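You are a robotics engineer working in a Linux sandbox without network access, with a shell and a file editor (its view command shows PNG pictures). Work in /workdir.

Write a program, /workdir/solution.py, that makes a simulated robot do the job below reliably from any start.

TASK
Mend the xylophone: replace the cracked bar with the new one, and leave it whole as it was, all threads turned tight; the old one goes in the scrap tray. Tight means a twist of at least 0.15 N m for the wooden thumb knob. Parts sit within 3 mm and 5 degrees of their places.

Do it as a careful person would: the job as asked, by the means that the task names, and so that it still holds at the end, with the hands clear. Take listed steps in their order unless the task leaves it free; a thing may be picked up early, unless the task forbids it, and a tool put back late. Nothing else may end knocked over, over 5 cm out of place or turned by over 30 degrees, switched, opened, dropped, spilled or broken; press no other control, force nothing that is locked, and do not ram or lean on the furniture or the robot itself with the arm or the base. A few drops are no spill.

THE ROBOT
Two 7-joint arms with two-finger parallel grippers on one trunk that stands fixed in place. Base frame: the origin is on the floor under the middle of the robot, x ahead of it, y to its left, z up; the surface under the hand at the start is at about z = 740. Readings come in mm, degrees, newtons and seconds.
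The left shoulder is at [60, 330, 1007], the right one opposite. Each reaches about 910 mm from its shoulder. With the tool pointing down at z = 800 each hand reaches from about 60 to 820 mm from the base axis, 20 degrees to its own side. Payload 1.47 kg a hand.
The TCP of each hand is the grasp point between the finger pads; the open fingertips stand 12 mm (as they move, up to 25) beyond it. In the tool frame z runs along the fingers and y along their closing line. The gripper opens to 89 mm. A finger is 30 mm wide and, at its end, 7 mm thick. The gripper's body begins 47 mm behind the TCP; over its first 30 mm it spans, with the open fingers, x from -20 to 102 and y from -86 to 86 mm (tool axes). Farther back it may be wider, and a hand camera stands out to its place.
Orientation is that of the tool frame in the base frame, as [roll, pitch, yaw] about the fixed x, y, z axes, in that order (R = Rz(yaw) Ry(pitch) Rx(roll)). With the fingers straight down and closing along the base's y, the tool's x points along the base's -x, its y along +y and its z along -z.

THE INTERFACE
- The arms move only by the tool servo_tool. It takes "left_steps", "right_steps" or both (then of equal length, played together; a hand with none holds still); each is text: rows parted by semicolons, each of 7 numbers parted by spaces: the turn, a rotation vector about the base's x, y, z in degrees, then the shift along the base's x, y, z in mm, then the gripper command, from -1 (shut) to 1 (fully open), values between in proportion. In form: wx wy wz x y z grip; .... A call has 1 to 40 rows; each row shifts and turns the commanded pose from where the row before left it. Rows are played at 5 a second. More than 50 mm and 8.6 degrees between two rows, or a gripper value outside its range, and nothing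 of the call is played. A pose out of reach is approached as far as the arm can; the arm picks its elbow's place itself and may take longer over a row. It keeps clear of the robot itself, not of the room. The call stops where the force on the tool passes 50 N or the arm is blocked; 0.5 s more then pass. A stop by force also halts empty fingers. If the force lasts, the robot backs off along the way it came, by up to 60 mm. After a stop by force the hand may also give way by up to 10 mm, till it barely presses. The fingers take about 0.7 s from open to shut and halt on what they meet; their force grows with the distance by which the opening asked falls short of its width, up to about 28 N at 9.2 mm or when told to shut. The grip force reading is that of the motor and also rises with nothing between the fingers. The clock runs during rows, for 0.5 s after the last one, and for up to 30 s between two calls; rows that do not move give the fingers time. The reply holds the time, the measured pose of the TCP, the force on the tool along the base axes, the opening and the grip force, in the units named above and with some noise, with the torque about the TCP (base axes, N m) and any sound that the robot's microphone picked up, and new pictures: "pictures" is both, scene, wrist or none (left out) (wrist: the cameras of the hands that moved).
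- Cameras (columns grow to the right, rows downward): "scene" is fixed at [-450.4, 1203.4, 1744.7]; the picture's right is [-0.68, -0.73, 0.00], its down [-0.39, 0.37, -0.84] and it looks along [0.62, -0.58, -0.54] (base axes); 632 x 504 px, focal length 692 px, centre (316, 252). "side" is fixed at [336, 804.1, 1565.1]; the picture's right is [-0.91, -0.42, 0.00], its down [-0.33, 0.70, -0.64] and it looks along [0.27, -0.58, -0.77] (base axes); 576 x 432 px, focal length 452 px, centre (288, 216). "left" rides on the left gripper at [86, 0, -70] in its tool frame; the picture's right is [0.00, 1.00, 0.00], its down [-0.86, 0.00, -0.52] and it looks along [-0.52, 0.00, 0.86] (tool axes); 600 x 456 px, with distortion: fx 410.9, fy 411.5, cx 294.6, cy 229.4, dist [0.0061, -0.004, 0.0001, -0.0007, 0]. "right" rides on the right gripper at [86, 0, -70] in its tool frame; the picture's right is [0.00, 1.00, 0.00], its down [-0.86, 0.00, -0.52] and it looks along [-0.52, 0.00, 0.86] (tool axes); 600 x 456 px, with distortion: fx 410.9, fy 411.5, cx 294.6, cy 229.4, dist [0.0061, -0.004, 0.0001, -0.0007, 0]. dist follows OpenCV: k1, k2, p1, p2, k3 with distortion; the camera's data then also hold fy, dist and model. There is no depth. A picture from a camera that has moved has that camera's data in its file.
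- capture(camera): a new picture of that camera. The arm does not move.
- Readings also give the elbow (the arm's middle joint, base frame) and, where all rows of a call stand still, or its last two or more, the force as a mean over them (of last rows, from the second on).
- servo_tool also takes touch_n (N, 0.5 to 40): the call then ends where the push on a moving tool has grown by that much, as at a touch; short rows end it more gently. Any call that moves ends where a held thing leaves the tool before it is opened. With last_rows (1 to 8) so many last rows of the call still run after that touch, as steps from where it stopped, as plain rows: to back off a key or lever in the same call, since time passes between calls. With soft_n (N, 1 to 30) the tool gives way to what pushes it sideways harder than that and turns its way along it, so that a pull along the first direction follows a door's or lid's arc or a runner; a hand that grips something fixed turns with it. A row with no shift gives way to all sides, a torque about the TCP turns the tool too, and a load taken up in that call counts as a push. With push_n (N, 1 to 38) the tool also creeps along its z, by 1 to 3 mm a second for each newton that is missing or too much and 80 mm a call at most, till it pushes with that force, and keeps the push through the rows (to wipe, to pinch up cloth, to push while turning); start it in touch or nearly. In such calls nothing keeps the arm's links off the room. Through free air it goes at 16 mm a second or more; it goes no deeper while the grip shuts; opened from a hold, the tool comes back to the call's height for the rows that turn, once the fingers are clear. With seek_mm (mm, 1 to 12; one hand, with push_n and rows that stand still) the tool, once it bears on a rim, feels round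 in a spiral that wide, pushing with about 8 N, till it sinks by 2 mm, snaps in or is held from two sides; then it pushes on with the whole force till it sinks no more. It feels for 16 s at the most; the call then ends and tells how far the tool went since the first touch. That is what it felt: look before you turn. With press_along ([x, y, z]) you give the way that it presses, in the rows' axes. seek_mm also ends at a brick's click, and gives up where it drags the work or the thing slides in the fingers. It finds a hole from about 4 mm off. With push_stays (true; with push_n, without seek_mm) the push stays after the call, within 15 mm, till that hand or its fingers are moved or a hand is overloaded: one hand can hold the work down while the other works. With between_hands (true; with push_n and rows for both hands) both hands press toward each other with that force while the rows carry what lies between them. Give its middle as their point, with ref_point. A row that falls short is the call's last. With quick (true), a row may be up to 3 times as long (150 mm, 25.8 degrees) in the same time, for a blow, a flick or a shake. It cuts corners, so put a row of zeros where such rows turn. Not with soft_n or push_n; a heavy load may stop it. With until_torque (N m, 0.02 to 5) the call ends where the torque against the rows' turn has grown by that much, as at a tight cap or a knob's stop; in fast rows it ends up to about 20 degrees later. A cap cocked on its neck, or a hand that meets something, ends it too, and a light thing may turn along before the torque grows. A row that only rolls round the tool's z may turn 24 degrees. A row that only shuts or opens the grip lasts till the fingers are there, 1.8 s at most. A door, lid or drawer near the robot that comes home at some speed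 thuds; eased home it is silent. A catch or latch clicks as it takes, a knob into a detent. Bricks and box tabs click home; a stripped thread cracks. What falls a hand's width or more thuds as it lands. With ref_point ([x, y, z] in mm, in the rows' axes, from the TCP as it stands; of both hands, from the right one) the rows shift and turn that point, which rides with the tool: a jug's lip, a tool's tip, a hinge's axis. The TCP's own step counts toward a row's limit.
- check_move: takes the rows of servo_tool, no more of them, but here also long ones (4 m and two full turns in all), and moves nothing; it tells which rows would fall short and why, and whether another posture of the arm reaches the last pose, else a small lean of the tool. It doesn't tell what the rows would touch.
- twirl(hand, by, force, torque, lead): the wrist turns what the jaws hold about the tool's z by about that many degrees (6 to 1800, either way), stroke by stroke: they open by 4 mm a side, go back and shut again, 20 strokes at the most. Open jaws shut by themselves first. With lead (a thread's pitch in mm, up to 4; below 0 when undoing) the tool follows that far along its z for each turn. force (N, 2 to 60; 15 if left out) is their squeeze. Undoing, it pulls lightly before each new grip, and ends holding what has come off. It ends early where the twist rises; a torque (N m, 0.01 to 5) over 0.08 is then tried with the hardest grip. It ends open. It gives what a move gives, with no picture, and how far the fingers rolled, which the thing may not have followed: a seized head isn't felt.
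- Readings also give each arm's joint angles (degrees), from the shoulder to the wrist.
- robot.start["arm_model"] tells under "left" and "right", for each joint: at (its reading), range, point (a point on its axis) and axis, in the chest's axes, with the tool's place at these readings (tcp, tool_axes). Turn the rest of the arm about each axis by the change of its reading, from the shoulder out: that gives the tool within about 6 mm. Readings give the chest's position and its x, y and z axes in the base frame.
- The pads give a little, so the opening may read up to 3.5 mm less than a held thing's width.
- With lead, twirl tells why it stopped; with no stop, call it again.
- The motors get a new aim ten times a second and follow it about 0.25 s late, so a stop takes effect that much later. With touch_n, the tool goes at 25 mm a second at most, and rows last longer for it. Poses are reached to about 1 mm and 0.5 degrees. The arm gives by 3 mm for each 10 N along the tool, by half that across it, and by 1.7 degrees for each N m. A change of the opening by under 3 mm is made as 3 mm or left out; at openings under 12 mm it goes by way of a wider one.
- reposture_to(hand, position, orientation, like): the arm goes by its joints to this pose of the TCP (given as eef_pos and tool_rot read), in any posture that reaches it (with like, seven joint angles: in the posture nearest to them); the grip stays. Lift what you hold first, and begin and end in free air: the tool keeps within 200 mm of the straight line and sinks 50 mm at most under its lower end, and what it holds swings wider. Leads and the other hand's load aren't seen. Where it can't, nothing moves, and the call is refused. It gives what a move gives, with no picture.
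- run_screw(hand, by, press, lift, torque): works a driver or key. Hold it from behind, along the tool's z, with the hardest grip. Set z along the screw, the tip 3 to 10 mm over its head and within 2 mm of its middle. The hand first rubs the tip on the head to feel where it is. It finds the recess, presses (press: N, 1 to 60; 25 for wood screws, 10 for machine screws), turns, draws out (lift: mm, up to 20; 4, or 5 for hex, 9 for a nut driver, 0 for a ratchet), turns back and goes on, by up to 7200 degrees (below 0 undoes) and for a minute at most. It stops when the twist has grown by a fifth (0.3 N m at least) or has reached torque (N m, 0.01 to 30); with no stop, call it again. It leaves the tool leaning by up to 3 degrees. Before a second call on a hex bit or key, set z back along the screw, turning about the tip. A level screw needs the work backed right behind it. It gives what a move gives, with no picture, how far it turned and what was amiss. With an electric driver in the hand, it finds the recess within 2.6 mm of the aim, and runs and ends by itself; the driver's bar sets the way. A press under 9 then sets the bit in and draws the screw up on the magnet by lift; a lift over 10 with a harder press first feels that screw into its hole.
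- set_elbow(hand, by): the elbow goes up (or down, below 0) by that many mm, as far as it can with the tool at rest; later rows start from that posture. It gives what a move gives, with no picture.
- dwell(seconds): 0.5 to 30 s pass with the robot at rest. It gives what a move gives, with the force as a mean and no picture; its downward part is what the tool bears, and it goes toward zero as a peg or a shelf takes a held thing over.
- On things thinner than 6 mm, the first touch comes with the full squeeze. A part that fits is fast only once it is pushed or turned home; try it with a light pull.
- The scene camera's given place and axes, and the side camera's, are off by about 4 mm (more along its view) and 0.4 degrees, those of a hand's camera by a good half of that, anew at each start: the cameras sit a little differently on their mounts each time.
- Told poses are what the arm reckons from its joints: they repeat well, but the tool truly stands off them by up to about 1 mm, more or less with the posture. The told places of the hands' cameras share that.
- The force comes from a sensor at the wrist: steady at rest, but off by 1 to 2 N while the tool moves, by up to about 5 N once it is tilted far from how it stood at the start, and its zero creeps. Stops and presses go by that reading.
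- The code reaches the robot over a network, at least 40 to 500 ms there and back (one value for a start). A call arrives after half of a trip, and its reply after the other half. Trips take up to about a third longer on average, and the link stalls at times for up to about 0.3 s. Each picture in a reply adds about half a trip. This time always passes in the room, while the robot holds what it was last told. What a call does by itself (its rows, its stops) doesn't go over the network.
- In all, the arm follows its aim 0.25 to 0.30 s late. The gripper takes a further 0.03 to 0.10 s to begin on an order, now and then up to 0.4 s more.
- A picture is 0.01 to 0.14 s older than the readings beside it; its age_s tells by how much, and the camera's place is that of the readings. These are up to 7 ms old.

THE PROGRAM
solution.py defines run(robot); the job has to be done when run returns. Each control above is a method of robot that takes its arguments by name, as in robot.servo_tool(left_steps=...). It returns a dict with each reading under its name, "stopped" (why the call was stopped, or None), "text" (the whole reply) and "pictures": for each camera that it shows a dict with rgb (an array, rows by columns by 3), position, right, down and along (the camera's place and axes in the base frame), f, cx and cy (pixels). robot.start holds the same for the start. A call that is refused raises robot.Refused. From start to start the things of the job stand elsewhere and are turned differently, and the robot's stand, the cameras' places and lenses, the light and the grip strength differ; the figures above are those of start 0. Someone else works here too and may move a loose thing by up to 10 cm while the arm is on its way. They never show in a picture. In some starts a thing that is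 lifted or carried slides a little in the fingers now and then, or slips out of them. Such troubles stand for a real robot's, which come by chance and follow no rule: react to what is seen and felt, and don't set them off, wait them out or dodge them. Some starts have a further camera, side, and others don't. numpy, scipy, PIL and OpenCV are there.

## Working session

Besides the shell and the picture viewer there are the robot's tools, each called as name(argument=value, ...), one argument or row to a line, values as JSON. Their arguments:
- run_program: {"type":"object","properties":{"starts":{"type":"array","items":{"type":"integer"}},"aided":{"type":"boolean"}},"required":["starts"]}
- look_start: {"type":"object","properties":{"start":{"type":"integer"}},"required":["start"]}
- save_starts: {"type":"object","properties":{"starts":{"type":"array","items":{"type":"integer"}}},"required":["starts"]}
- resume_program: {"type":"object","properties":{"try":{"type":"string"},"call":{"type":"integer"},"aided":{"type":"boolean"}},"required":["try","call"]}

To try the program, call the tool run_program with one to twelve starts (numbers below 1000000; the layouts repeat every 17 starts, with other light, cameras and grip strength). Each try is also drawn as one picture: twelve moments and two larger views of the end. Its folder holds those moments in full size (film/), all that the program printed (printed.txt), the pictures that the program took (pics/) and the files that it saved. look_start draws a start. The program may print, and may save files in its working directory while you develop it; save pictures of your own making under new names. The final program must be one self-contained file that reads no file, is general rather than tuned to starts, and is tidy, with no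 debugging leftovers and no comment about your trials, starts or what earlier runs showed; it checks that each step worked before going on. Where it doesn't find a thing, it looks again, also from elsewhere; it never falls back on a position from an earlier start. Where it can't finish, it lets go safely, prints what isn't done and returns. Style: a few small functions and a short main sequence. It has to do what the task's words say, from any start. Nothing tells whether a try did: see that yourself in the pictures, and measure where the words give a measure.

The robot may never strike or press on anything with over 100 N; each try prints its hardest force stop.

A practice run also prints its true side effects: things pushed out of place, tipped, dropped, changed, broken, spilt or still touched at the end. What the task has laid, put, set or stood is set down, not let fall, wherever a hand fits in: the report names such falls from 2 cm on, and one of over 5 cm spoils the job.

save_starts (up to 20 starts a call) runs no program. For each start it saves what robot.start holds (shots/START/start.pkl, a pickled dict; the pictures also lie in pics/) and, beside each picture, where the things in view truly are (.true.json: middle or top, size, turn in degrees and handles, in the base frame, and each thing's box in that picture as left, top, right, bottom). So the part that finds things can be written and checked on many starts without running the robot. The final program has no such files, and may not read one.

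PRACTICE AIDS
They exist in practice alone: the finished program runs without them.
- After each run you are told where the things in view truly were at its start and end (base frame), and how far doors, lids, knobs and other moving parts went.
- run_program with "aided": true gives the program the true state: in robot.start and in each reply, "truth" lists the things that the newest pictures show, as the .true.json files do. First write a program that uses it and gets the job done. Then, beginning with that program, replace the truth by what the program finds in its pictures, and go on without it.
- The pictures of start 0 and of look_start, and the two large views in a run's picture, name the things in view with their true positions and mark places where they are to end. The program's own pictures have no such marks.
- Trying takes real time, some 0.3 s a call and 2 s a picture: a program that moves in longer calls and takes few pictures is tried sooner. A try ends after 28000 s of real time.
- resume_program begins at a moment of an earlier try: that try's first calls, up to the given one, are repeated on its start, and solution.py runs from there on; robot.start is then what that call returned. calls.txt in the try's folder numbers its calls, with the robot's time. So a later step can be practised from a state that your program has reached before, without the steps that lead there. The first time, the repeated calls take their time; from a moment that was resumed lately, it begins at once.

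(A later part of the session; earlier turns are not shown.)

run_program(
  starts=[1,2,3,4,5,6,7,8,9,10],
  aided=true,
)

```text
start 1: the program ran to its end; ended at 50 s after 33 calls; force stops 0; side effects: none; picture: runs/010_start1/film.png
truly, at the start (base frame, mm): toy xylophone middle [676.0, 78.0, 765.0], turned -90.0 degrees; red bar middle [676.0, 186.0, 776.0], turned -90.0 degrees; orange bar middle [676.0, 132.0, 776.0], turned -90.0 degrees; yellow bar middle [676.0, 78.0, 776.0], turned -90.0 degrees; new bar middle [668.0, 365.0, 758.0], turned -100.0 degrees; blue bar middle [676.0, -30.0, 776.0], turned -90.0 degrees; wooden thumb knob middle [626.0, 186.0, 790.0], turned -90.0 degrees; wooden thumb knob middle [726.0, 186.0, 790.0], turned -90.0 degrees; wooden thumb knob middle [629.0, 132.0, 790.0], turned -90.0 degrees; wooden thumb knob middle [723.0, 132.0, 790.0], turned -90.0 degrees; wooden thumb knob middle [632.0, 78.0, 790.0], turned -90.0 degrees; wooden thumb knob middle [719.0, 78.0, 790.0], turned -90.0 degrees; wooden thumb knob middle [636.0, 24.0, 790.0], turned -90.0 degrees; wooden thumb knob middle [716.0, 24.0, 790.0], turned -90.0 degrees; wooden thumb knob middle [639.0, -30.0, 790.0], turned -90.0 degrees; wooden thumb knob middle [713.0, -30.0, 790.0], turned -90.0 degrees
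truly, at the end (base frame, mm): toy xylophone middle [676.0, 78.0, 765.0], turned -90.0 degrees; red bar middle [676.0, 186.0, 776.0], turned -90.0 degrees; orange bar middle [676.0, 132.0, 776.0], turned -90.0 degrees; yellow bar middle [676.0, 78.0, 776.0], turned -90.0 degrees; new bar middle [670.0, 364.0, 758.0], turned -80.0 degrees; blue bar middle [676.0, -30.0, 776.0], turned -90.0 degrees; wooden thumb knob middle [626.0, 186.0, 790.0], turned -90.0 degrees; wooden thumb knob middle [726.0, 186.0, 790.0], turned -90.0 degrees; wooden thumb knob middle [629.0, 132.0, 790.0], turned -90.0 degrees; wooden thumb knob middle [723.0, 132.0, 790.0], turned -90.0 degrees; wooden thumb knob middle [632.0, 78.0, 790.0], turned -90.0 degrees; wooden thumb knob middle [719.0, 78.0, 790.0], turned -90.0 degrees; wooden thumb knob middle [636.0, 24.0, 790.0], turned -90.0 degrees; wooden thumb knob middle [716.0, 24.0, 790.0], turned -90.0 degrees; wooden thumb knob middle [639.0, -30.0, 790.0], turned -90.0 degrees; wooden thumb knob middle [713.0, -30.0, 790.0], turned -90.0 degrees

start 2: the program ran to its end; ended at 51 s after 40 calls; force stops 0; side effects: none; picture: runs/010_start2/film.png
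truly, at the start (base frame, mm): toy xylophone middle [605.0, 7.0, 765.0], turned -90.0 degrees; red bar middle [605.0, 115.0, 776.0], turned -90.0 degrees; orange bar middle [605.0, 61.0, 776.0], turned -90.0 degrees; yellow bar middle [605.0, 7.0, 776.0], turned -90.0 degrees; new bar middle [602.0, 309.0, 758.0], turned -101.0 degrees; blue bar middle [605.0, -101.0, 776.0], turned -90.0 degrees; wooden thumb knob middle [555.0, 115.0, 790.0], turned -90.0 degrees; wooden thumb knob middle [655.0, 115.0, 790.0], turned -90.0 degrees; wooden thumb knob middle [559.0, 61.0, 790.0], turned -90.0 degrees; wooden thumb knob middle [652.0, 61.0, 790.0], turned -90.0 degrees; wooden thumb knob middle [562.0, 7.0, 790.0], turned -90.0 degrees; wooden thumb knob middle [649.0, 7.0, 790.0], turned -90.0 degrees; wooden thumb knob middle [565.0, -47.0, 790.0], turned -90.0 degrees; wooden thumb knob middle [646.0, -47.0, 790.0], turned -90.0 degrees; wooden thumb knob middle [568.0, -101.0, 790.0], turned -90.0 degrees; wooden thumb knob middle [643.0, -101.0, 790.0], turned -90.0 degrees
truly, at the end (base frame, mm): toy xylophone middle [605.0, 7.0, 765.0], turned -90.0 degrees; red bar middle [605.0, 115.0, 776.0], turned -90.0 degrees; orange bar middle [605.0, 61.0, 776.0], turned -90.0 degrees; yellow bar middle [605.0, 7.0, 776.0], turned -90.0 degrees; new bar middle [602.0, 308.0, 758.0], turned -101.0 degrees; blue bar middle [605.0, -101.0, 776.0], turned -90.0 degrees; wooden thumb knob middle [555.0, 115.0, 790.0], turned -90.0 degrees; wooden thumb knob middle [655.0, 115.0, 790.0], turned -90.0 degrees; wooden thumb knob middle [559.0, 61.0, 790.0], turned -90.0 degrees; wooden thumb knob middle [652.0, 61.0, 790.0], turned -90.0 degrees; wooden thumb knob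 middle [562.0, 7.0, 790.0], turned -90.0 degrees; wooden thumb knob middle [649.0, 7.0, 790.0], turned -90.0 degrees; wooden thumb knob middle [565.0, -47.0, 790.0], turned -90.0 degrees; wooden thumb knob middle [646.0, -47.0, 790.0], turned -90.0 degrees; wooden thumb knob middle [568.0, -101.0, 790.0], turned -90.0 degrees; wooden thumb knob middle [643.0, -101.0, 790.0], turned -90.0 degrees

start 3: the program ran to its end; ended at 63 s after 40 calls; force stops 0; side effects: none; picture: runs/010_start3/film.png
truly, at the start (base frame, mm): toy xylophone middle [638.0, 117.0, 765.0], turned -98.0 degrees; red bar middle [652.0, 224.0, 776.0], turned -98.0 degrees; orange bar middle [645.0, 171.0, 776.0], turned -98.0 degrees; yellow bar middle [638.0, 117.0, 776.0], turned -98.0 degrees; new bar middle [640.0, 405.0, 758.0], turned -94.0 degrees; blue bar middle [623.0, 10.0, 776.0], turned -98.0 degrees; wooden thumb knob middle [603.0, 231.0, 790.0], turned -98.0 degrees; wooden thumb knob middle [701.0, 217.0, 790.0], turned -98.0 degrees; wooden thumb knob middle [599.0, 177.0, 790.0], turned -98.0 degrees; wooden thumb knob middle [691.0, 164.0, 790.0], turned -98.0 degrees; wooden thumb knob middle [594.0, 123.0, 790.0], turned -98.0 degrees; wooden thumb knob middle [681.0, 111.0, 790.0], turned -98.0 degrees; wooden thumb knob middle [590.0, 69.0, 790.0], turned -98.0 degrees; wooden thumb knob middle [670.0, 58.0, 790.0], turned -98.0 degrees; wooden thumb knob middle [586.0, 15.0, 790.0], turned -98.0 degrees; wooden thumb knob middle [660.0, 5.0, 790.0], turned -98.0 degrees
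truly, at the end (base frame, mm): toy xylophone middle [638.0, 117.0, 765.0], turned -98.0 degrees; red bar middle [652.0, 224.0, 776.0], turned -98.0 degrees; orange bar middle [645.0, 171.0, 776.0], turned -98.0 degrees; yellow bar middle [638.0, 117.0, 776.0], turned -98.0 degrees; new bar middle [642.0, 406.0, 758.0], turned -94.0 degrees; blue bar middle [623.0, 10.0, 776.0], turned -98.0 degrees; wooden thumb knob middle [603.0, 231.0, 790.0], turned -98.0 degrees; wooden thumb knob middle [701.0, 217.0, 790.0], turned -98.0 degrees; wooden thumb knob middle [599.0, 177.0, 790.0], turned -98.0 degrees; wooden thumb knob middle [691.0, 164.0, 790.0], turned -98.0 degrees; wooden thumb knob middle [594.0, 123.0, 790.0], turned -98.0 degrees; wooden thumb knob middle [681.0, 111.0, 790.0], turned -98.0 degrees; wooden thumb knob middle [590.0, 69.0, 790.0], turned -98.0 degrees; wooden thumb knob middle [670.0, 58.0, 790.0], turned -98.0 degrees; wooden thumb knob middle [586.0, 15.0, 790.0], turned -98.0 degrees; wooden thumb knob middle [660.0, 5.0, 790.0], turned -98.0 degrees

start 4: the program ran to its end; ended at 54 s after 40 calls; force stops 0; side effects: none; picture: runs/010_start4/film.png
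truly, at the start (base frame, mm): toy xylophone middle [570.0, 113.0, 765.0], turned -90.0 degrees; red bar middle [570.0, 221.0, 776.0], turned -90.0 degrees; orange bar middle [570.0, 167.0, 776.0], turned -90.0 degrees; yellow bar middle [570.0, 113.0, 776.0], turned -90.0 degrees; new bar middle [576.0, 410.0, 758.0], turned -98.0 degrees; blue bar middle [570.0, 5.0, 776.0], turned -90.0 degrees; wooden thumb knob middle [520.0, 221.0, 790.0], turned -90.0 degrees; wooden thumb knob middle [620.0, 221.0, 790.0], turned -90.0 degrees; wooden thumb knob middle [523.0, 167.0, 790.0], turned -90.0 degrees; wooden thumb knob middle [617.0, 167.0, 790.0], turned -90.0 degrees; wooden thumb knob middle [526.0, 113.0, 790.0], turned -90.0 degrees; wooden thumb knob middle [613.0, 113.0, 790.0], turned -90.0 degrees; wooden thumb knob middle [530.0, 59.0, 790.0], turned -90.0 degrees; wooden thumb knob middle [610.0, 59.0, 790.0], turned -90.0 degrees; wooden thumb knob middle [533.0, 5.0, 790.0], turned -90.0 degrees; wooden thumb knob middle [607.0, 5.0, 790.0], turned -90.0 degrees
truly, at the end (base frame, mm): toy xylophone middle [570.0, 113.0, 765.0], turned -90.0 degrees; red bar middle [570.0, 221.0, 776.0], turned -90.0 degrees; orange bar middle [570.0, 167.0, 776.0], turned -90.0 degrees; yellow bar middle [570.0, 113.0, 776.0], turned -90.0 degrees; new bar middle [576.0, 411.0, 758.0], turned -98.0 degrees; blue bar middle [570.0, 5.0, 776.0], turned -90.0 degrees; wooden thumb knob middle [520.0, 221.0, 790.0], turned -90.0 degrees; wooden thumb knob middle [620.0, 221.0, 790.0], turned -90.0 degrees; wooden thumb knob middle [523.0, 167.0, 790.0], turned -90.0 degrees; wooden thumb knob middle [617.0, 167.0, 790.0], turned -90.0 degrees; wooden thumb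 knob middle [526.0, 113.0, 790.0], turned -90.0 degrees; wooden thumb knob middle [613.0, 113.0, 790.0], turned -90.0 degrees; wooden thumb knob middle [530.0, 59.0, 790.0], turned -90.0 degrees; wooden thumb knob middle [610.0, 59.0, 790.0], turned -90.0 degrees; wooden thumb knob middle [533.0, 5.0, 790.0], turned -90.0 degrees; wooden thumb knob middle [607.0, 5.0, 790.0], turned -90.0 degrees

start 5: the program ran to its end; ended at 53 s after 40 calls; force stops 0; side effects: none; picture: runs/010_start5/film.png
truly, at the start (base frame, mm): toy xylophone middle [641.0, 113.0, 765.0], turned -90.0 degrees; red bar middle [641.0, 221.0, 776.0], turned -90.0 degrees; orange bar middle [641.0, 167.0, 776.0], turned -90.0 degrees; yellow bar middle [641.0, 113.0, 776.0], turned -90.0 degrees; new bar middle [630.0, 398.0, 758.0], turned -92.0 degrees; blue bar middle [641.0, 5.0, 776.0], turned -90.0 degrees; wooden thumb knob middle [591.0, 221.0, 790.0], turned -90.0 degrees; wooden thumb knob middle [690.0, 221.0, 790.0], turned -90.0 degrees; wooden thumb knob middle [594.0, 167.0, 790.0], turned -90.0 degrees; wooden thumb knob middle [687.0, 167.0, 790.0], turned -90.0 degrees; wooden thumb knob middle [597.0, 113.0, 790.0], turned -90.0 degrees; wooden thumb knob middle [684.0, 113.0, 790.0], turned -90.0 degrees; wooden thumb knob middle [600.0, 59.0, 790.0], turned -90.0 degrees; wooden thumb knob middle [681.0, 59.0, 790.0], turned -90.0 degrees; wooden thumb knob middle [603.0, 5.0, 790.0], turned -90.0 degrees; wooden thumb knob middle [678.0, 5.0, 790.0], turned -90.0 degrees
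truly, at the end (base frame, mm): toy xylophone middle [641.0, 113.0, 765.0], turned -90.0 degrees; red bar middle [641.0, 221.0, 776.0], turned -90.0 degrees; orange bar middle [641.0, 167.0, 776.0], turned -90.0 degrees; yellow bar middle [641.0, 113.0, 776.0], turned -90.0 degrees; new bar middle [631.0, 396.0, 758.0], turned -92.0 degrees; blue bar middle [641.0, 5.0, 776.0], turned -90.0 degrees; wooden thumb knob middle [591.0, 221.0, 790.0], turned -90.0 degrees; wooden thumb knob middle [690.0, 221.0, 790.0], turned -90.0 degrees; wooden thumb knob middle [594.0, 167.0, 790.0], turned -90.0 degrees; wooden thumb knob middle [687.0, 167.0, 790.0], turned -90.0 degrees; wooden thumb knob middle [597.0, 113.0, 790.0], turned -90.0 degrees; wooden thumb knob middle [684.0, 113.0, 790.0], turned -90.0 degrees; wooden thumb knob middle [600.0, 59.0, 790.0], turned -90.0 degrees; wooden thumb knob middle [681.0, 59.0, 790.0], turned -90.0 degrees; wooden thumb knob middle [603.0, 5.0, 790.0], turned -90.0 degrees; wooden thumb knob middle [678.0, 5.0, 790.0], turned -90.0 degrees

start 6: the program ran to its end; ended at 53 s after 40 calls; force stops 0; side effects: none; picture: runs/010_start6/film.png
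truly, at the start (base frame, mm): toy xylophone middle [676.0, 148.0, 765.0], turned -90.0 degrees; red bar middle [676.0, 256.0, 776.0], turned -90.0 degrees; orange bar middle [676.0, 202.0, 776.0], turned -90.0 degrees; yellow bar middle [676.0, 148.0, 776.0], turned -90.0 degrees; new bar middle [672.0, 450.0, 758.0], turned -83.0 degrees; blue bar middle [676.0, 40.0, 776.0], turned -90.0 degrees; wooden thumb knob middle [626.0, 256.0, 790.0], turned -90.0 degrees; wooden thumb knob middle [726.0, 256.0, 790.0], turned -90.0 degrees; wooden thumb knob middle [629.0, 202.0, 790.0], turned -90.0 degrees; wooden thumb knob middle [723.0, 202.0, 790.0], turned -90.0 degrees; wooden thumb knob middle [632.0, 148.0, 790.0], turned -90.0 degrees; wooden thumb knob middle [719.0, 148.0, 790.0], turned -90.0 degrees; wooden thumb knob middle [636.0, 94.0, 790.0], turned -90.0 degrees; wooden thumb knob middle [716.0, 94.0, 790.0], turned -90.0 degrees; wooden thumb knob middle [639.0, 40.0, 790.0], turned -90.0 degrees; wooden thumb knob middle [713.0, 40.0, 790.0], turned -90.0 degrees
truly, at the end (base frame, mm): toy xylophone middle [676.0, 148.0, 765.0], turned -90.0 degrees; red bar middle [676.0, 256.0, 776.0], turned -90.0 degrees; orange bar middle [676.0, 202.0, 776.0], turned -90.0 degrees; yellow bar middle [676.0, 148.0, 776.0], turned -90.0 degrees; new bar middle [671.0, 450.0, 758.0], turned -83.0 degrees; blue bar middle [676.0, 40.0, 776.0], turned -90.0 degrees; wooden thumb knob middle [626.0, 256.0, 790.0], turned -90.0 degrees; wooden thumb knob middle [726.0, 256.0, 790.0], turned -90.0 degrees; wooden thumb knob middle [629.0, 202.0, 790.0], turned -90.0 degrees; wooden thumb knob middle [723.0, 202.0, 790.0], turned -90.0 degrees; wooden thumb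 knob middle [632.0, 148.0, 790.0], turned -90.0 degrees; wooden thumb knob middle [719.0, 148.0, 790.0], turned -90.0 degrees; wooden thumb knob middle [636.0, 94.0, 790.0], turned -90.0 degrees; wooden thumb knob middle [716.0, 94.0, 790.0], turned -90.0 degrees; wooden thumb knob middle [639.0, 40.0, 790.0], turned -90.0 degrees; wooden thumb knob middle [713.0, 40.0, 790.0], turned -90.0 degrees

start 7: the program ran to its end; ended at 54 s after 40 calls; force stops 0; side effects: none; picture: runs/010_start7/film.png
truly, at the start (base frame, mm): toy xylophone middle [641.0, 43.0, 765.0], turned -90.0 degrees; red bar middle [641.0, 151.0, 776.0], turned -90.0 degrees; orange bar middle [641.0, 97.0, 776.0], turned -90.0 degrees; yellow bar middle [641.0, 43.0, 776.0], turned -90.0 degrees; new bar middle [611.0, 332.0, 758.0], turned -74.0 degrees; blue bar middle [641.0, -65.0, 776.0], turned -90.0 degrees; wooden thumb knob middle [591.0, 151.0, 790.0], turned -90.0 degrees; wooden thumb knob middle [690.0, 151.0, 790.0], turned -90.0 degrees; wooden thumb knob middle [594.0, 97.0, 790.0], turned -90.0 degrees; wooden thumb knob middle [687.0, 97.0, 790.0], turned -90.0 degrees; wooden thumb knob middle [597.0, 43.0, 790.0], turned -90.0 degrees; wooden thumb knob middle [684.0, 43.0, 790.0], turned -90.0 degrees; wooden thumb knob middle [600.0, -11.0, 790.0], turned -90.0 degrees; wooden thumb knob middle [681.0, -11.0, 790.0], turned -90.0 degrees; wooden thumb knob middle [603.0, -65.0, 790.0], turned -90.0 degrees; wooden thumb knob middle [678.0, -65.0, 790.0], turned -90.0 degrees
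truly, at the end (base frame, mm): toy xylophone middle [641.0, 43.0, 765.0], turned -90.0 degrees; red bar middle [641.0, 151.0, 776.0], turned -90.0 degrees; orange bar middle [641.0, 97.0, 776.0], turned -90.0 degrees; yellow bar middle [641.0, 43.0, 776.0], turned -90.0 degrees; new bar middle [612.0, 330.0, 758.0], turned -74.0 degrees; blue bar middle [641.0, -65.0, 776.0], turned -90.0 degrees; wooden thumb knob middle [591.0, 151.0, 790.0], turned -90.0 degrees; wooden thumb knob middle [690.0, 151.0, 790.0], turned -90.0 degrees; wooden thumb knob middle [594.0, 97.0, 790.0], turned -90.0 degrees; wooden thumb knob middle [687.0, 97.0, 790.0], turned -90.0 degrees; wooden thumb knob middle [597.0, 43.0, 790.0], turned -90.0 degrees; wooden thumb knob middle [684.0, 43.0, 790.0], turned -90.0 degrees; wooden thumb knob middle [600.0, -11.0, 790.0], turned -90.0 degrees; wooden thumb knob middle [681.0, -11.0, 790.0], turned -90.0 degrees; wooden thumb knob middle [603.0, -65.0, 790.0], turned -90.0 degrees; wooden thumb knob middle [678.0, -65.0, 790.0], turned -90.0 degrees

start 8: the program ran to its end; ended at 60 s after 40 calls; force stops 0; side effects: none; picture: runs/010_start8/film.png
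truly, at the start (base frame, mm): toy xylophone middle [641.0, 255.0, 765.0], turned -90.0 degrees; red bar middle [641.0, 363.0, 776.0], turned -90.0 degrees; orange bar middle [641.0, 309.0, 776.0], turned -90.0 degrees; yellow bar middle [641.0, 255.0, 776.0], turned -90.0 degrees; new bar middle [619.0, 545.0, 758.0], turned -108.0 degrees; blue bar middle [641.0, 147.0, 776.0], turned -90.0 degrees; wooden thumb knob middle [591.0, 363.0, 790.0], turned -90.0 degrees; wooden thumb knob middle [690.0, 363.0, 790.0], turned -90.0 degrees; wooden thumb knob middle [594.0, 309.0, 790.0], turned -90.0 degrees; wooden thumb knob middle [687.0, 309.0, 790.0], turned -90.0 degrees; wooden thumb knob middle [597.0, 255.0, 790.0], turned -90.0 degrees; wooden thumb knob middle [684.0, 255.0, 790.0], turned -90.0 degrees; wooden thumb knob middle [600.0, 201.0, 790.0], turned -90.0 degrees; wooden thumb knob middle [681.0, 201.0, 790.0], turned -90.0 degrees; wooden thumb knob middle [603.0, 147.0, 790.0], turned -90.0 degrees; wooden thumb knob middle [678.0, 147.0, 790.0], turned -90.0 degrees
truly, at the end (base frame, mm): toy xylophone middle [641.0, 255.0, 765.0], turned -90.0 degrees; red bar middle [641.0, 363.0, 776.0], turned -90.0 degrees; orange bar middle [641.0, 309.0, 776.0], turned -90.0 degrees; yellow bar middle [641.0, 255.0, 776.0], turned -90.0 degrees; new bar middle [619.0, 546.0, 758.0], turned -108.0 degrees; blue bar middle [641.0, 147.0, 776.0], turned -90.0 degrees; wooden thumb knob middle [591.0, 363.0, 790.0], turned -90.0 degrees; wooden thumb knob middle [690.0, 363.0, 790.0], turned -90.0 degrees; wooden thumb knob middle [594.0, 309.0, 790.0], turned -90.0 degrees; wooden thumb knob middle [687.0, 309.0, 790.0], turned -90.0 degrees;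 wooden thumb knob middle [597.0, 255.0, 790.0], turned -90.0 degrees; wooden thumb knob middle [684.0, 255.0, 790.0], turned -90.0 degrees; wooden thumb knob middle [600.0, 201.0, 790.0], turned -90.0 degrees; wooden thumb knob middle [681.0, 201.0, 790.0], turned -90.0 degrees; wooden thumb knob middle [603.0, 147.0, 790.0], turned -90.0 degrees; wooden thumb knob middle [678.0, 147.0, 790.0], turned -90.0 degrees

start 9: the program ran to its end; ended at 54 s after 40 calls; force stops 0; side effects: none; picture: runs/010_start9/film.png
truly, at the start (base frame, mm): toy xylophone middle [641.0, 113.0, 765.0], turned -90.0 degrees; red bar middle [641.0, 221.0, 776.0], turned -90.0 degrees; orange bar middle [641.0, 167.0, 776.0], turned -90.0 degrees; yellow bar middle [641.0, 113.0, 776.0], turned -90.0 degrees; new bar middle [636.0, 413.0, 758.0], turned -62.0 degrees; blue bar middle [641.0, 5.0, 776.0], turned -90.0 degrees; wooden thumb knob middle [591.0, 221.0, 790.0], turned -90.0 degrees; wooden thumb knob middle [690.0, 221.0, 790.0], turned -90.0 degrees; wooden thumb knob middle [594.0, 167.0, 790.0], turned -90.0 degrees; wooden thumb knob middle [687.0, 167.0, 790.0], turned -90.0 degrees; wooden thumb knob middle [597.0, 113.0, 790.0], turned -90.0 degrees; wooden thumb knob middle [684.0, 113.0, 790.0], turned -90.0 degrees; wooden thumb knob middle [600.0, 59.0, 790.0], turned -90.0 degrees; wooden thumb knob middle [681.0, 59.0, 790.0], turned -90.0 degrees; wooden thumb knob middle [603.0, 5.0, 790.0], turned -90.0 degrees; wooden thumb knob middle [678.0, 5.0, 790.0], turned -90.0 degrees
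truly, at the end (base frame, mm): toy xylophone middle [641.0, 113.0, 765.0], turned -90.0 degrees; red bar middle [641.0, 221.0, 776.0], turned -90.0 degrees; orange bar middle [641.0, 167.0, 776.0], turned -90.0 degrees; yellow bar middle [641.0, 113.0, 776.0], turned -90.0 degrees; new bar middle [637.0, 412.0, 758.0], turned -62.0 degrees; blue bar middle [641.0, 5.0, 776.0], turned -90.0 degrees; wooden thumb knob middle [591.0, 221.0, 790.0], turned -90.0 degrees; wooden thumb knob middle [690.0, 221.0, 790.0], turned -90.0 degrees; wooden thumb knob middle [594.0, 167.0, 790.0], turned -90.0 degrees; wooden thumb knob middle [687.0, 167.0, 790.0], turned -90.0 degrees; wooden thumb knob middle [597.0, 113.0, 790.0], turned -90.0 degrees; wooden thumb knob middle [684.0, 113.0, 790.0], turned -90.0 degrees; wooden thumb knob middle [600.0, 59.0, 790.0], turned -90.0 degrees; wooden thumb knob middle [681.0, 59.0, 790.0], turned -90.0 degrees; wooden thumb knob middle [603.0, 5.0, 790.0], turned -90.0 degrees; wooden thumb knob middle [678.0, 5.0, 790.0], turned -90.0 degrees

start 10: the program ran to its end; ended at 58 s after 40 calls; force stops 0; side effects: none; picture: runs/010_start10/film.png
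truly, at the start (base frame, mm): toy xylophone middle [676.0, 78.0, 765.0], turned -90.0 degrees; red bar middle [676.0, 186.0, 776.0], turned -90.0 degrees; orange bar middle [676.0, 132.0, 776.0], turned -90.0 degrees; yellow bar middle [676.0, 78.0, 776.0], turned -90.0 degrees; new bar middle [679.0, 379.0, 758.0], turned -87.0 degrees; blue bar middle [676.0, -30.0, 776.0], turned -90.0 degrees; wooden thumb knob middle [626.0, 186.0, 790.0], turned -90.0 degrees; wooden thumb knob middle [726.0, 186.0, 790.0], turned -90.0 degrees; wooden thumb knob middle [629.0, 132.0, 790.0], turned -90.0 degrees; wooden thumb knob middle [723.0, 132.0, 790.0], turned -90.0 degrees; wooden thumb knob middle [632.0, 78.0, 790.0], turned -90.0 degrees; wooden thumb knob middle [719.0, 78.0, 790.0], turned -90.0 degrees; wooden thumb knob middle [636.0, 24.0, 790.0], turned -90.0 degrees; wooden thumb knob middle [716.0, 24.0, 790.0], turned -90.0 degrees; wooden thumb knob middle [639.0, -30.0, 790.0], turned -90.0 degrees; wooden thumb knob middle [713.0, -30.0, 790.0], turned -90.0 degrees
truly, at the end (base frame, mm): toy xylophone middle [676.0, 78.0, 765.0], turned -90.0 degrees; red bar middle [676.0, 186.0, 776.0], turned -90.0 degrees; orange bar middle [676.0, 132.0, 776.0], turned -90.0 degrees; yellow bar middle [676.0, 78.0, 776.0], turned -90.0 degrees; new bar middle [679.0, 380.0, 758.0], turned -87.0 degrees; blue bar middle [676.0, -30.0, 776.0], turned -90.0 degrees; wooden thumb knob middle [626.0, 186.0, 790.0], turned -90.0 degrees; wooden thumb knob middle [726.0, 186.0, 790.0], turned -90.0 degrees; wooden thumb knob middle [629.0, 132.0, 790.0], turned -90.0 degrees; wooden thumb knob middle [723.0, 132.0, 790.0], turned -90.0 degrees; wooden thumb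 knob middle [632.0, 78.0, 790.0], turned -90.0 degrees; wooden thumb knob middle [719.0, 78.0, 790.0], turned -90.0 degrees; wooden thumb knob middle [636.0, 24.0, 790.0], turned -90.0 degrees; wooden thumb knob middle [716.0, 24.0, 790.0], turned -90.0 degrees; wooden thumb knob middle [639.0, -30.0, 790.0], turned -90.0 degrees; wooden thumb knob middle [713.0, -30.0, 790.0], turned -90.0 degrees
```

```bash
cd /workdir; for d in runs/010_start*; do echo "== $d"; grep -E "^BAR (start|hover|grip|up|over|back|after)" $d/log.txt | sed -E 's/^BAR //; s/\.0//g; s/ +/ /g; s/,//g' | awk '/^(start|hover|after)/{sub(/inhand.*/,"")} /^(grip|up|over|back)/{sub(/\[[^]]*\] -?[0-9]+/,"")} {printf "%s | ", $0}'; echo; grep -ih "sound\|thud" $d/log.txt | cut -c1-250; done
```

```text
== runs/010_start1
start [668 365 758] -100 | hover00 [668 365 758] -100 0  | grip0  0 inhand [-0.4 -1.2 19.3] op 34 gf 27.6 | up0  0 inhand [-1. -0.9 19.5] op 34 gf 28 | over0  0 inhand [ 0.4 -1.8 23.1] op 34 gf 27.8 | back0  1 inhand [-0.6 -0.6 24. ] op 34 gf 28 | after0 [669 365 758] -100 0  | hover10 [669 365 758] -100 0  | grip1  0 inhand [-0.4 -0.3 19.6] op 34 gf 27.9 | up1  0 inhand [ 0.3 0.4 92. ] op 0 gf 15.6 | after1 [670 364 758] -80 0  | 
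== runs/010_start10
start [679 379 758] -87 | hover00 [679 379 758] -87 0  | grip0  0 inhand [-0.2 -0.5 21.3] op 33.9 gf 28.2 | up0  0 inhand [-0.1 -0.2 21.4] op 33.9 gf 28.2 | over0  0 inhand [-0.2 0.3 20.3] op 33.9 gf 27.6 | back0  1 inhand [-0.6 0.1 21.4] op 33.9 gf 28.2 | after0 [679 379 758] -87 0  | hover10 [679 379 758] -87 0  | grip1  0 inhand [ 0.6 -0.4 20.1] op 33.9 gf 28.2 | up1  0 inhand [ 1. -0.5 19.3] op 33.9 gf 27.8 | over1  0 inhand [ 0.4 0.2 20. ] op 33.9 gf 27.8 | back1  0 inhand [ 1.4 0.8 19. ] op 33.9 gf 28.1 | after1 [679 380 758] -87 0  | 
== runs/010_start2
start [602 309 758] -101 | hover00 [602 309 758] -101 0  | grip0  0 inhand [ 0.3 -0.6 20.4] op 34 gf 27.5 | up0  0 inhand [ 0.3 -0.2 20.7] op 34 gf 27.7 | over0  0 inhand [ 0.6 -0.6 20.7] op 34 gf 27.6 | back0  1 inhand [-0.1 -0.7 20.1] op 34 gf 28 | after0 [602 308 758] -101 0  | hover10 [602 308 758] -101 0  | grip1  0 inhand [-0.2 0.1 19.6] op 34 gf 27.8 | up1  0 inhand [-0.7 -0.3 19.3] op 34 gf 27.1 | over1  0 inhand [ 0.6 -0.6 20.1] op 34 gf 28 | back1  0 inhand [ 0.2 -0.2 19.3] op 34 gf 27.4 | after1 [602 308 758] -101 0  | 
== runs/010_start3
start [640 405 758] -94 | hover00 [640 405 758] -94 0  | grip0  0 inhand [-0.3 0.4 20.7] op 34.1 gf 28 | up0  0 inhand [-0.6 -0.4 20.7] op 34.1 gf 28.1 | over0  0 inhand [ 0. 0.1 21.3] op 34.1 gf 27.8 | back0  0 inhand [-0.3 0.1 21. ] op 34.1 gf 27.9 | after0 [641 406 758] -94 0  | hover10 [641 406 758] -94 0  | grip1  0 inhand [-0.5 0.4 19.6] op 34.1 gf 27.3 | up1  0 inhand [-0.1 -0.8 20.2] op 34.1 gf 27.7 | over1  0 inhand [-0.5 -0.8 19.3] op 34.1 gf 27.7 | back1  0 inhand [-0.1 -0.2 19.2] op 34.1 gf 27.6 | after1 [642 406 758] -94 0  | 
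== runs/010_start4
start [576 410 758] -98 | hover00 [576 410 758] -98 0  | grip0  0 inhand [-0.3 -1.1 20.4] op 34.1 gf 28.4 | up0  0 inhand [ 0.2 -1.1 19.9] op 34.1 gf 27.5 | over0  0 inhand [ 0. -0.6 20.3] op 34.1 gf 27.5 | back0  0 inhand [-0.3 -0.2 19.9] op 34.1 gf 27.8 | after0 [576 411 758] -98 0  | hover10 [576 411 758] -98 0  | grip1  0 inhand [ 0.3 -0.6 20.2] op 34.1 gf 28 | up1  0 inhand [ 0.5 -0.1 20.4] op 34.1 gf 27.7 | over1  0 inhand [ 0.9 -0.6 20. ] op 34.1 gf 28.4 | back1  0 inhand [ 0.7 -0.8 20.2] op 34.1 gf 27.5 | after1 [576 411 758] -98 0  | 
== runs/010_start5
start [630 398 758] -92 | hover00 [630 398 758] -92 0  | grip0  0 inhand [ 0.2 -0.1 19.5] op 33.9 gf 28.3 | up0  0 inhand [ 0.3 -0.2 19.1] op 33.9 gf 27.8 | over0  0 inhand [-0. -0.5 19. ] op 33.9 gf 27.9 | back0  0 inhand [ 0.8 0.7 19.4] op 33.9 gf 28.3 | after0 [631 397 758] -92 0  | hover10 [631 397 758] -92 0  | grip1  0 inhand [-0.2 0.5 20. ] op 33.9 gf 28 | up1  0 inhand [-0.6 0.5 20.1] op 33.9 gf 27.4 | over1  1 inhand [-0.7 -0.3 19.9] op 33.9 gf 28.3 | back1  1 inhand [-0.9 0.1 19.7] op 33.9 gf 28 | after1 [631 396 758] -92 0  | 
== runs/010_start6
start [672 450 758] -83 | hover00 [672 450 758] -83 0  | grip0  0 inhand [-0.7 -0.1 20.6] op 34 gf 27.3 | up0  0 inhand [-0.1 -0.2 20.6] op 34 gf 27.8 | over0  0 inhand [-0.1 -0.3 20.7] op 34 gf 27.7 | back0  0 inhand [-0.7 0.1 21.2] op 34 gf 27.8 | after0 [671 450 758] -83 0  | hover10 [671 450 758] -83 0  | grip1  0 inhand [ 0.9 0.3 19.6] op 34 gf 27.4 | up1  0 inhand [ 1.1 -0.3 19.9] op 34 gf 27.9 | over1  0 inhand [ 0.9 0.3 19.9] op 34 gf 28.2 | back1  0 inhand [ 0.9 -0.5 19.8] op 34 gf 27.8 | after1 [671 450 758] -83 0  | 
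== runs/010_start7
start [611 332 758] -74 | hover00 [611 332 758] -74 0  | grip0  0 inhand [ 0.4 0.8 20.3] op 34 gf 27.9 | up0  0 inhand [ 0.9 0.4 20. ] op 34 gf 28.2 | over0  0 inhand [ 1.1 -0.3 20.7] op 34 gf 27.7 | back0  0 inhand [ 1.1 0.8 20.5] op 34 gf 28.1 | after0 [612 331 758] -74 0  | hover10 [612 331 758] -74 0  | grip1  0 inhand [-0.1 0.9 20. ] op 34 gf 27.7 | up1  0 inhand [ 0.5 0.6 19.9] op 34 gf 27.3 | over1  0 inhand [ 0. 0.7 19.9] op 34 gf 27.4 | back1  0 inhand [ 0.5 0.6 19.5] op 34 gf 27.9 | after1 [612 330 758] -74 0  | 
== runs/010_start8
start [619 545 758] -108 | hover00 [619 545 758] -108 0  | grip0  0 inhand [-0.1 -0.6 20.8] op 34.1 gf 28.1 | up0  0 inhand [ 0.6 -0.4 21.1] op 34.1 gf 27.8 | over0  0 inhand [ 0.6 -0.7 20.9] op 34.1 gf 27.6 | back0  0 inhand [ 1. 0.3 20.6] op 34.1 gf 28.5 | after0 [619 546 758] -108 0  | hover10 [619 546 758] -108 0  | grip1  0 inhand [ 0.2 -0.5 19.6] op 34.1 gf 27.9 | up1  0 inhand [ 0.4 -0.7 19.4] op 34.1 gf 27.8 | over1  0 inhand [ 0.9 -0.5 19.6] op 34.1 gf 27.5 | back1  0 inhand [ 0.3 0.2 19.4] op 34.1 gf 27.6 | after1 [619 546 758] -108 0  | 
== runs/010_start9
start [636 413 758] -62 | hover00 [636 413 758] -62 0  | grip0  0 inhand [-0.2 0.6 20.6] op 33.9 gf 27.7 | up0  0 inhand [ 0.6 -0.2 21. ] op 33.9 gf 27.8 | over0  1 inhand [ 0.6 0.2 19.8] op 33.9 gf 28 | back0  0 inhand [-0.1 0.5 21.2] op 33.9 gf 28.3 | after0 [637 412 758] -62 0  | hover10 [637 412 758] -62 0  | grip1  0 inhand [-0. 0.4 20.1] op 33.9 gf 27.9 | up1  0 inhand [-1. 0.2 20.3] op 33.9 gf 28.5 | over1  0 inhand [-0.3 -0.2 20.4] op 33.9 gf 28.1 | back1  0 inhand [-0.1 0.2 20.7] op 33.9 gf 28 | after1 [637 412 758] -62 0  | 
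```

```bash
cd /workdir; ls; ls dev runs; cat dev/lib2.py; cat dev/geo.py; cat dev/kin.py; cat dev/mont.py; nproc; free -g
```

```text
dev
pics
runs
shots
solution.py
start0
dev:
a.jpg
b.jpg
e1.py
e2.py
e3.py
e4.py
e5.py
e6.py
e7.py
e8.py
e9.py
geo.py
kin.py
lg.sh
lib.py
lib2.py
m_left_0.jpg
m_left_1.jpg
m_right_0.jpg
m_right_1.jpg
m_scene_0.jpg
m_scene_1.jpg
mont.py

runs:
002_start0
003_start0
004_start0
005_start1
005_start11
005_start13
005_start2
005_start3
005_start9
006_start0
007_start0
008_start0
009_start0
010_start1
010_start10
010_start2
010_start3
010_start4
010_start5
010_start6
010_start7
010_start8
010_start9
import numpy as np, cv2, pickle
from scipy.spatial.transform import Rotation as Rot
_log = open('log.txt', 'w')
def print(*a):
    _log.write(' '.join(str(x) for x in a) + '\n'); _log.flush()
def down(yaw=0.0):
    return Rot.from_euler('xyz', [180, 0, yaw], degrees=True)
class Arm:
    def __init__(s, robot, name, grip=1.0):
        s.robot, s.name, s.last, s.grip = robot, name, robot.start, grip
        s.p, s.R = s.pos, s.rot
    @property
    def pos(s): return np.array(s.last[s.name + '_eef_pos'], float)
    @property
    def rot(s): return Rot.from_euler('xyz', s.last[s.name + '_tool_rot'], degrees=True)
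    @property
    def force(s): return np.array(s.last[s.name + '_ft_force'], float)
    @property
    def torque(s): return np.array(s.last[s.name + '_torque'], float)
    @property
    def opening(s): return s.last[s.name + '_opening']
    def rows(s, rows, tag='', **kw):
        txt = '; '.join(' '.join('%.4f' % v for v in r) for r in rows)
        s.last = s.robot.servo_tool(**{s.name + '_steps': txt}, **kw)
        for r in rows:
            s.p = s.p + r[3:6]; s.R = Rot.from_rotvec(r[:3], degrees=True) * s.R
        s.log(tag)
        if s.last['stopped'] or 'push_n' in kw: s.p, s.R = s.pos, s.rot
        return s.last
    def log(s, tag):
        l = s.last
        print(tag, l['time'], 'pos', s.pos, 'err', (s.pos - s.p).round(1), 'rot', l[s.name+'_tool_rot'], 'F', s.force, 'T', s.torque, 'op', s.opening, l['stopped'] or '', {k: v for k, v in l.items() if not k.startswith(('left','right','chest','pictures','text','time','stopped','truth','arm_model'))} or '')
    def go(s, p=None, yaw=None, step=40, hold=1, **kw):
        d = np.zeros(3) if p is None else np.array(p, float) - s.p
        w = np.zeros(3) if yaw is None else (down(yaw) * s.R.inv()).as_rotvec(degrees=True)
        n = max(1, int(np.ceil(np.linalg.norm(d) / step)), int(np.ceil(np.linalg.norm(w) / 8)))
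        return s.rows([[*(w / n), *(d / n), s.grip]] * n + [[0]*6 + [s.grip]] * hold, **kw)
    def up(s, dz, **kw): return s.go(s.p + [0, 0, dz], **kw)
    def spin(s, deg, dz=0, per=23, hold=1, **kw):
        n = int(np.ceil(abs(deg) / per))
        return s.rows([[0, 0, deg / n, 0, 0, dz / n, s.grip]] * n + [[0] * 6 + [s.grip]] * hold, **kw)
    def jaw(s, mm):
        s.grip = float(np.clip(mm / 89 * 2 - 1, -1, 1)); s.rows([[0] * 6 + [s.grip]], tag='jaw')
    def snap(s, tag, cam=None):
        r = s.robot.capture(camera=cam or s.name)
        pickle.dump({'pic': r['pictures'][cam or s.name], 'pos': s.pos, 'rot': s.rot.as_matrix(), 'truth': r.get('truth'), 'opening': s.opening}, open(tag + '.pkl', 'wb'))
def tr(robot, y=201):
    r = robot.capture(camera='side')
    out = [(t['name'][:3], t['centre'], t['yaw'], t['tilt']) for t in r.get('truth') or [] if (abs(t['centre'][1]-y)<25 or 'xylo' in t['name'] or 'crack' in t['name'] or 'new' in t['name'] or t['centre'][2] < 770)]
    print('TRUTH', out); return out
import numpy as np, cv2, pickle
def ray(p, uv):
    K=np.array([[p['f'],0,p['cx']],[0,p.get('fy',p['f']),p['cy']],[0,0,1]])
    n=cv2.undistortPoints(np.array(uv,float).reshape(-1,1,2),K,np.array(p.get('dist',np.zeros(5)),float)).reshape(-1,2)
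    return n[:,:1]*p['right']+n[:,1:]*p['down']+p['along']
def onz(p,uv,z):
    d=ray(p,uv); return p['position']+d*((z-p['position'][2])/d[:,2:3])
def proj(p,X):
    R=np.array([p['right'],p['down'],p['along']]); c=(np.array(X,float).reshape(-1,3)-p['position'])@R.T
    K=np.array([[p['f'],0,p['cx']],[0,p.get('fy',p['f']),p['cy']],[0,0,1]])
    return cv2.projectPoints(c,np.zeros(3),np.zeros(3),K,np.array(p.get('dist',np.zeros(5)),float))[0].reshape(-1,2)
def tri(obs):
    A=np.zeros((3,3)); b=np.zeros(3)
    for p,uv in obs:
        d=ray(p,uv)[0]; d/=np.linalg.norm(d); M=np.eye(3)-np.outer(d,d); A+=M; b+=M@p['position']
    return np.linalg.solve(A,b)
import numpy as np, pickle, json, glob
from scipy.spatial.transform import Rotation as Rot
from scipy.optimize import least_squares
def fk(m, q, allpts=False):
    R=np.eye(3); t=np.zeros(3); pts=[]
    for a,p,q0,qi in zip(m['axis'],m['point'],m['at'],q):
        a=np.array(a)/np.linalg.norm(a); p=np.array(p)
        pts.append(R@p+t)
        Ri=Rot.from_rotvec(a*np.radians(qi-q0)).as_matrix()
        t=t+R@(p-Ri@p); R=R@Ri
    tcp=R@np.array(m['tcp'])+t+[0,0,1007]; A=R@np.array(m['tool_axes']).T
    return (tcp,A,np.array(pts)+[0,0,1007]) if allpts else (tcp,A)
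def truth(i):
    th={}
    for f in glob.glob(f'/workdir/shots/{i}/pics/*.true.json'):
        for t in json.load(open(f))['things']: th[(t['name'],tuple(t['centre']))]=t
    return list(th.values())
if __name__=='__main__':
    s=pickle.load(open('shots/0/start.pkl','rb'))
    for h in ('left','right'):
        m=s['arm_model'][h]; P=np.array(m['point'])
        print(h,[np.linalg.norm(P[a]-P[b]).round(1) for a,b in ((0,3),(3,4),(4,6))], np.array(m['tcp'])-P[5])
        for j4 in (-3,0,5,10,15,20,25,30,40,50,60):
            q=list(m['at']); q[3]=j4; p=fk(m,q,True)[2]; print(j4,np.linalg.norm(p[4]-p[0]).round(1),end='; ')
        print()
    print(fk(s['arm_model']['left'],[-107.1, -67.8, 97.9, 102.4, 69.5, 77.8, 153.3]))
    for i in range(17):
        T=truth(i); x=[t for t in T if 'xylo' in t['name']][0]; nb=[t for t in T if 'new' in t['name']][0]
        a=np.radians(x['yaw']+90); u=np.array([np.cos(a),np.sin(a)]); v=np.array([-u[1],u[0]]); c=np.array(x['centre'][:2])
        g=c-54*v
        d=lambda p:(int(np.linalg.norm(p-[60,330])),int(np.linalg.norm(p-[60,-330])))
        print(i,'near',d(g-40.3*u),'far',d(g+40.3*u),'bar',d(g),'new',d(np.array(nb['centre'][:2])),'scrap~',d(c+[-10,-303]))
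        s=pickle.load(open(f'shots/{i}/start.pkl','rb')); print('      ',s['left_joint angles'],s['right_joint angles'])
import sys, cv2, numpy as np, pickle
out=sys.argv[1]; cols=int(sys.argv[2]); scale=float(sys.argv[3]); rot=int(sys.argv[4])
ims=[]
for f in sys.argv[5:]:
    im = pickle.load(open(f,'rb'))['pic']['rgb'][:,:,::-1].copy() if f.endswith('.pkl') else cv2.imread(f)
    if rot: im=im[::-1,::-1].copy()
    im=cv2.resize(im,(int(600*scale),int(456*scale)),interpolation=cv2.INTER_CUBIC if scale>1 else cv2.INTER_AREA)
    cv2.putText(im,'/'.join(f.split('/')[-3:]).replace('pics/','').replace('runs/',''),(5,18),0,0.55,(0,0,255),2)
    ims.append(im)
while len(ims)%cols: ims.append(np.zeros_like(ims[0]))
cv2.imwrite(out,np.vstack([np.hstack(ims[r:r+cols]) for r in range(0,len(ims),cols)]))
2
               total        used        free      shared  buff/cache   available
Mem:               3           0           3           0           0           3
Swap:              0           0           0
```

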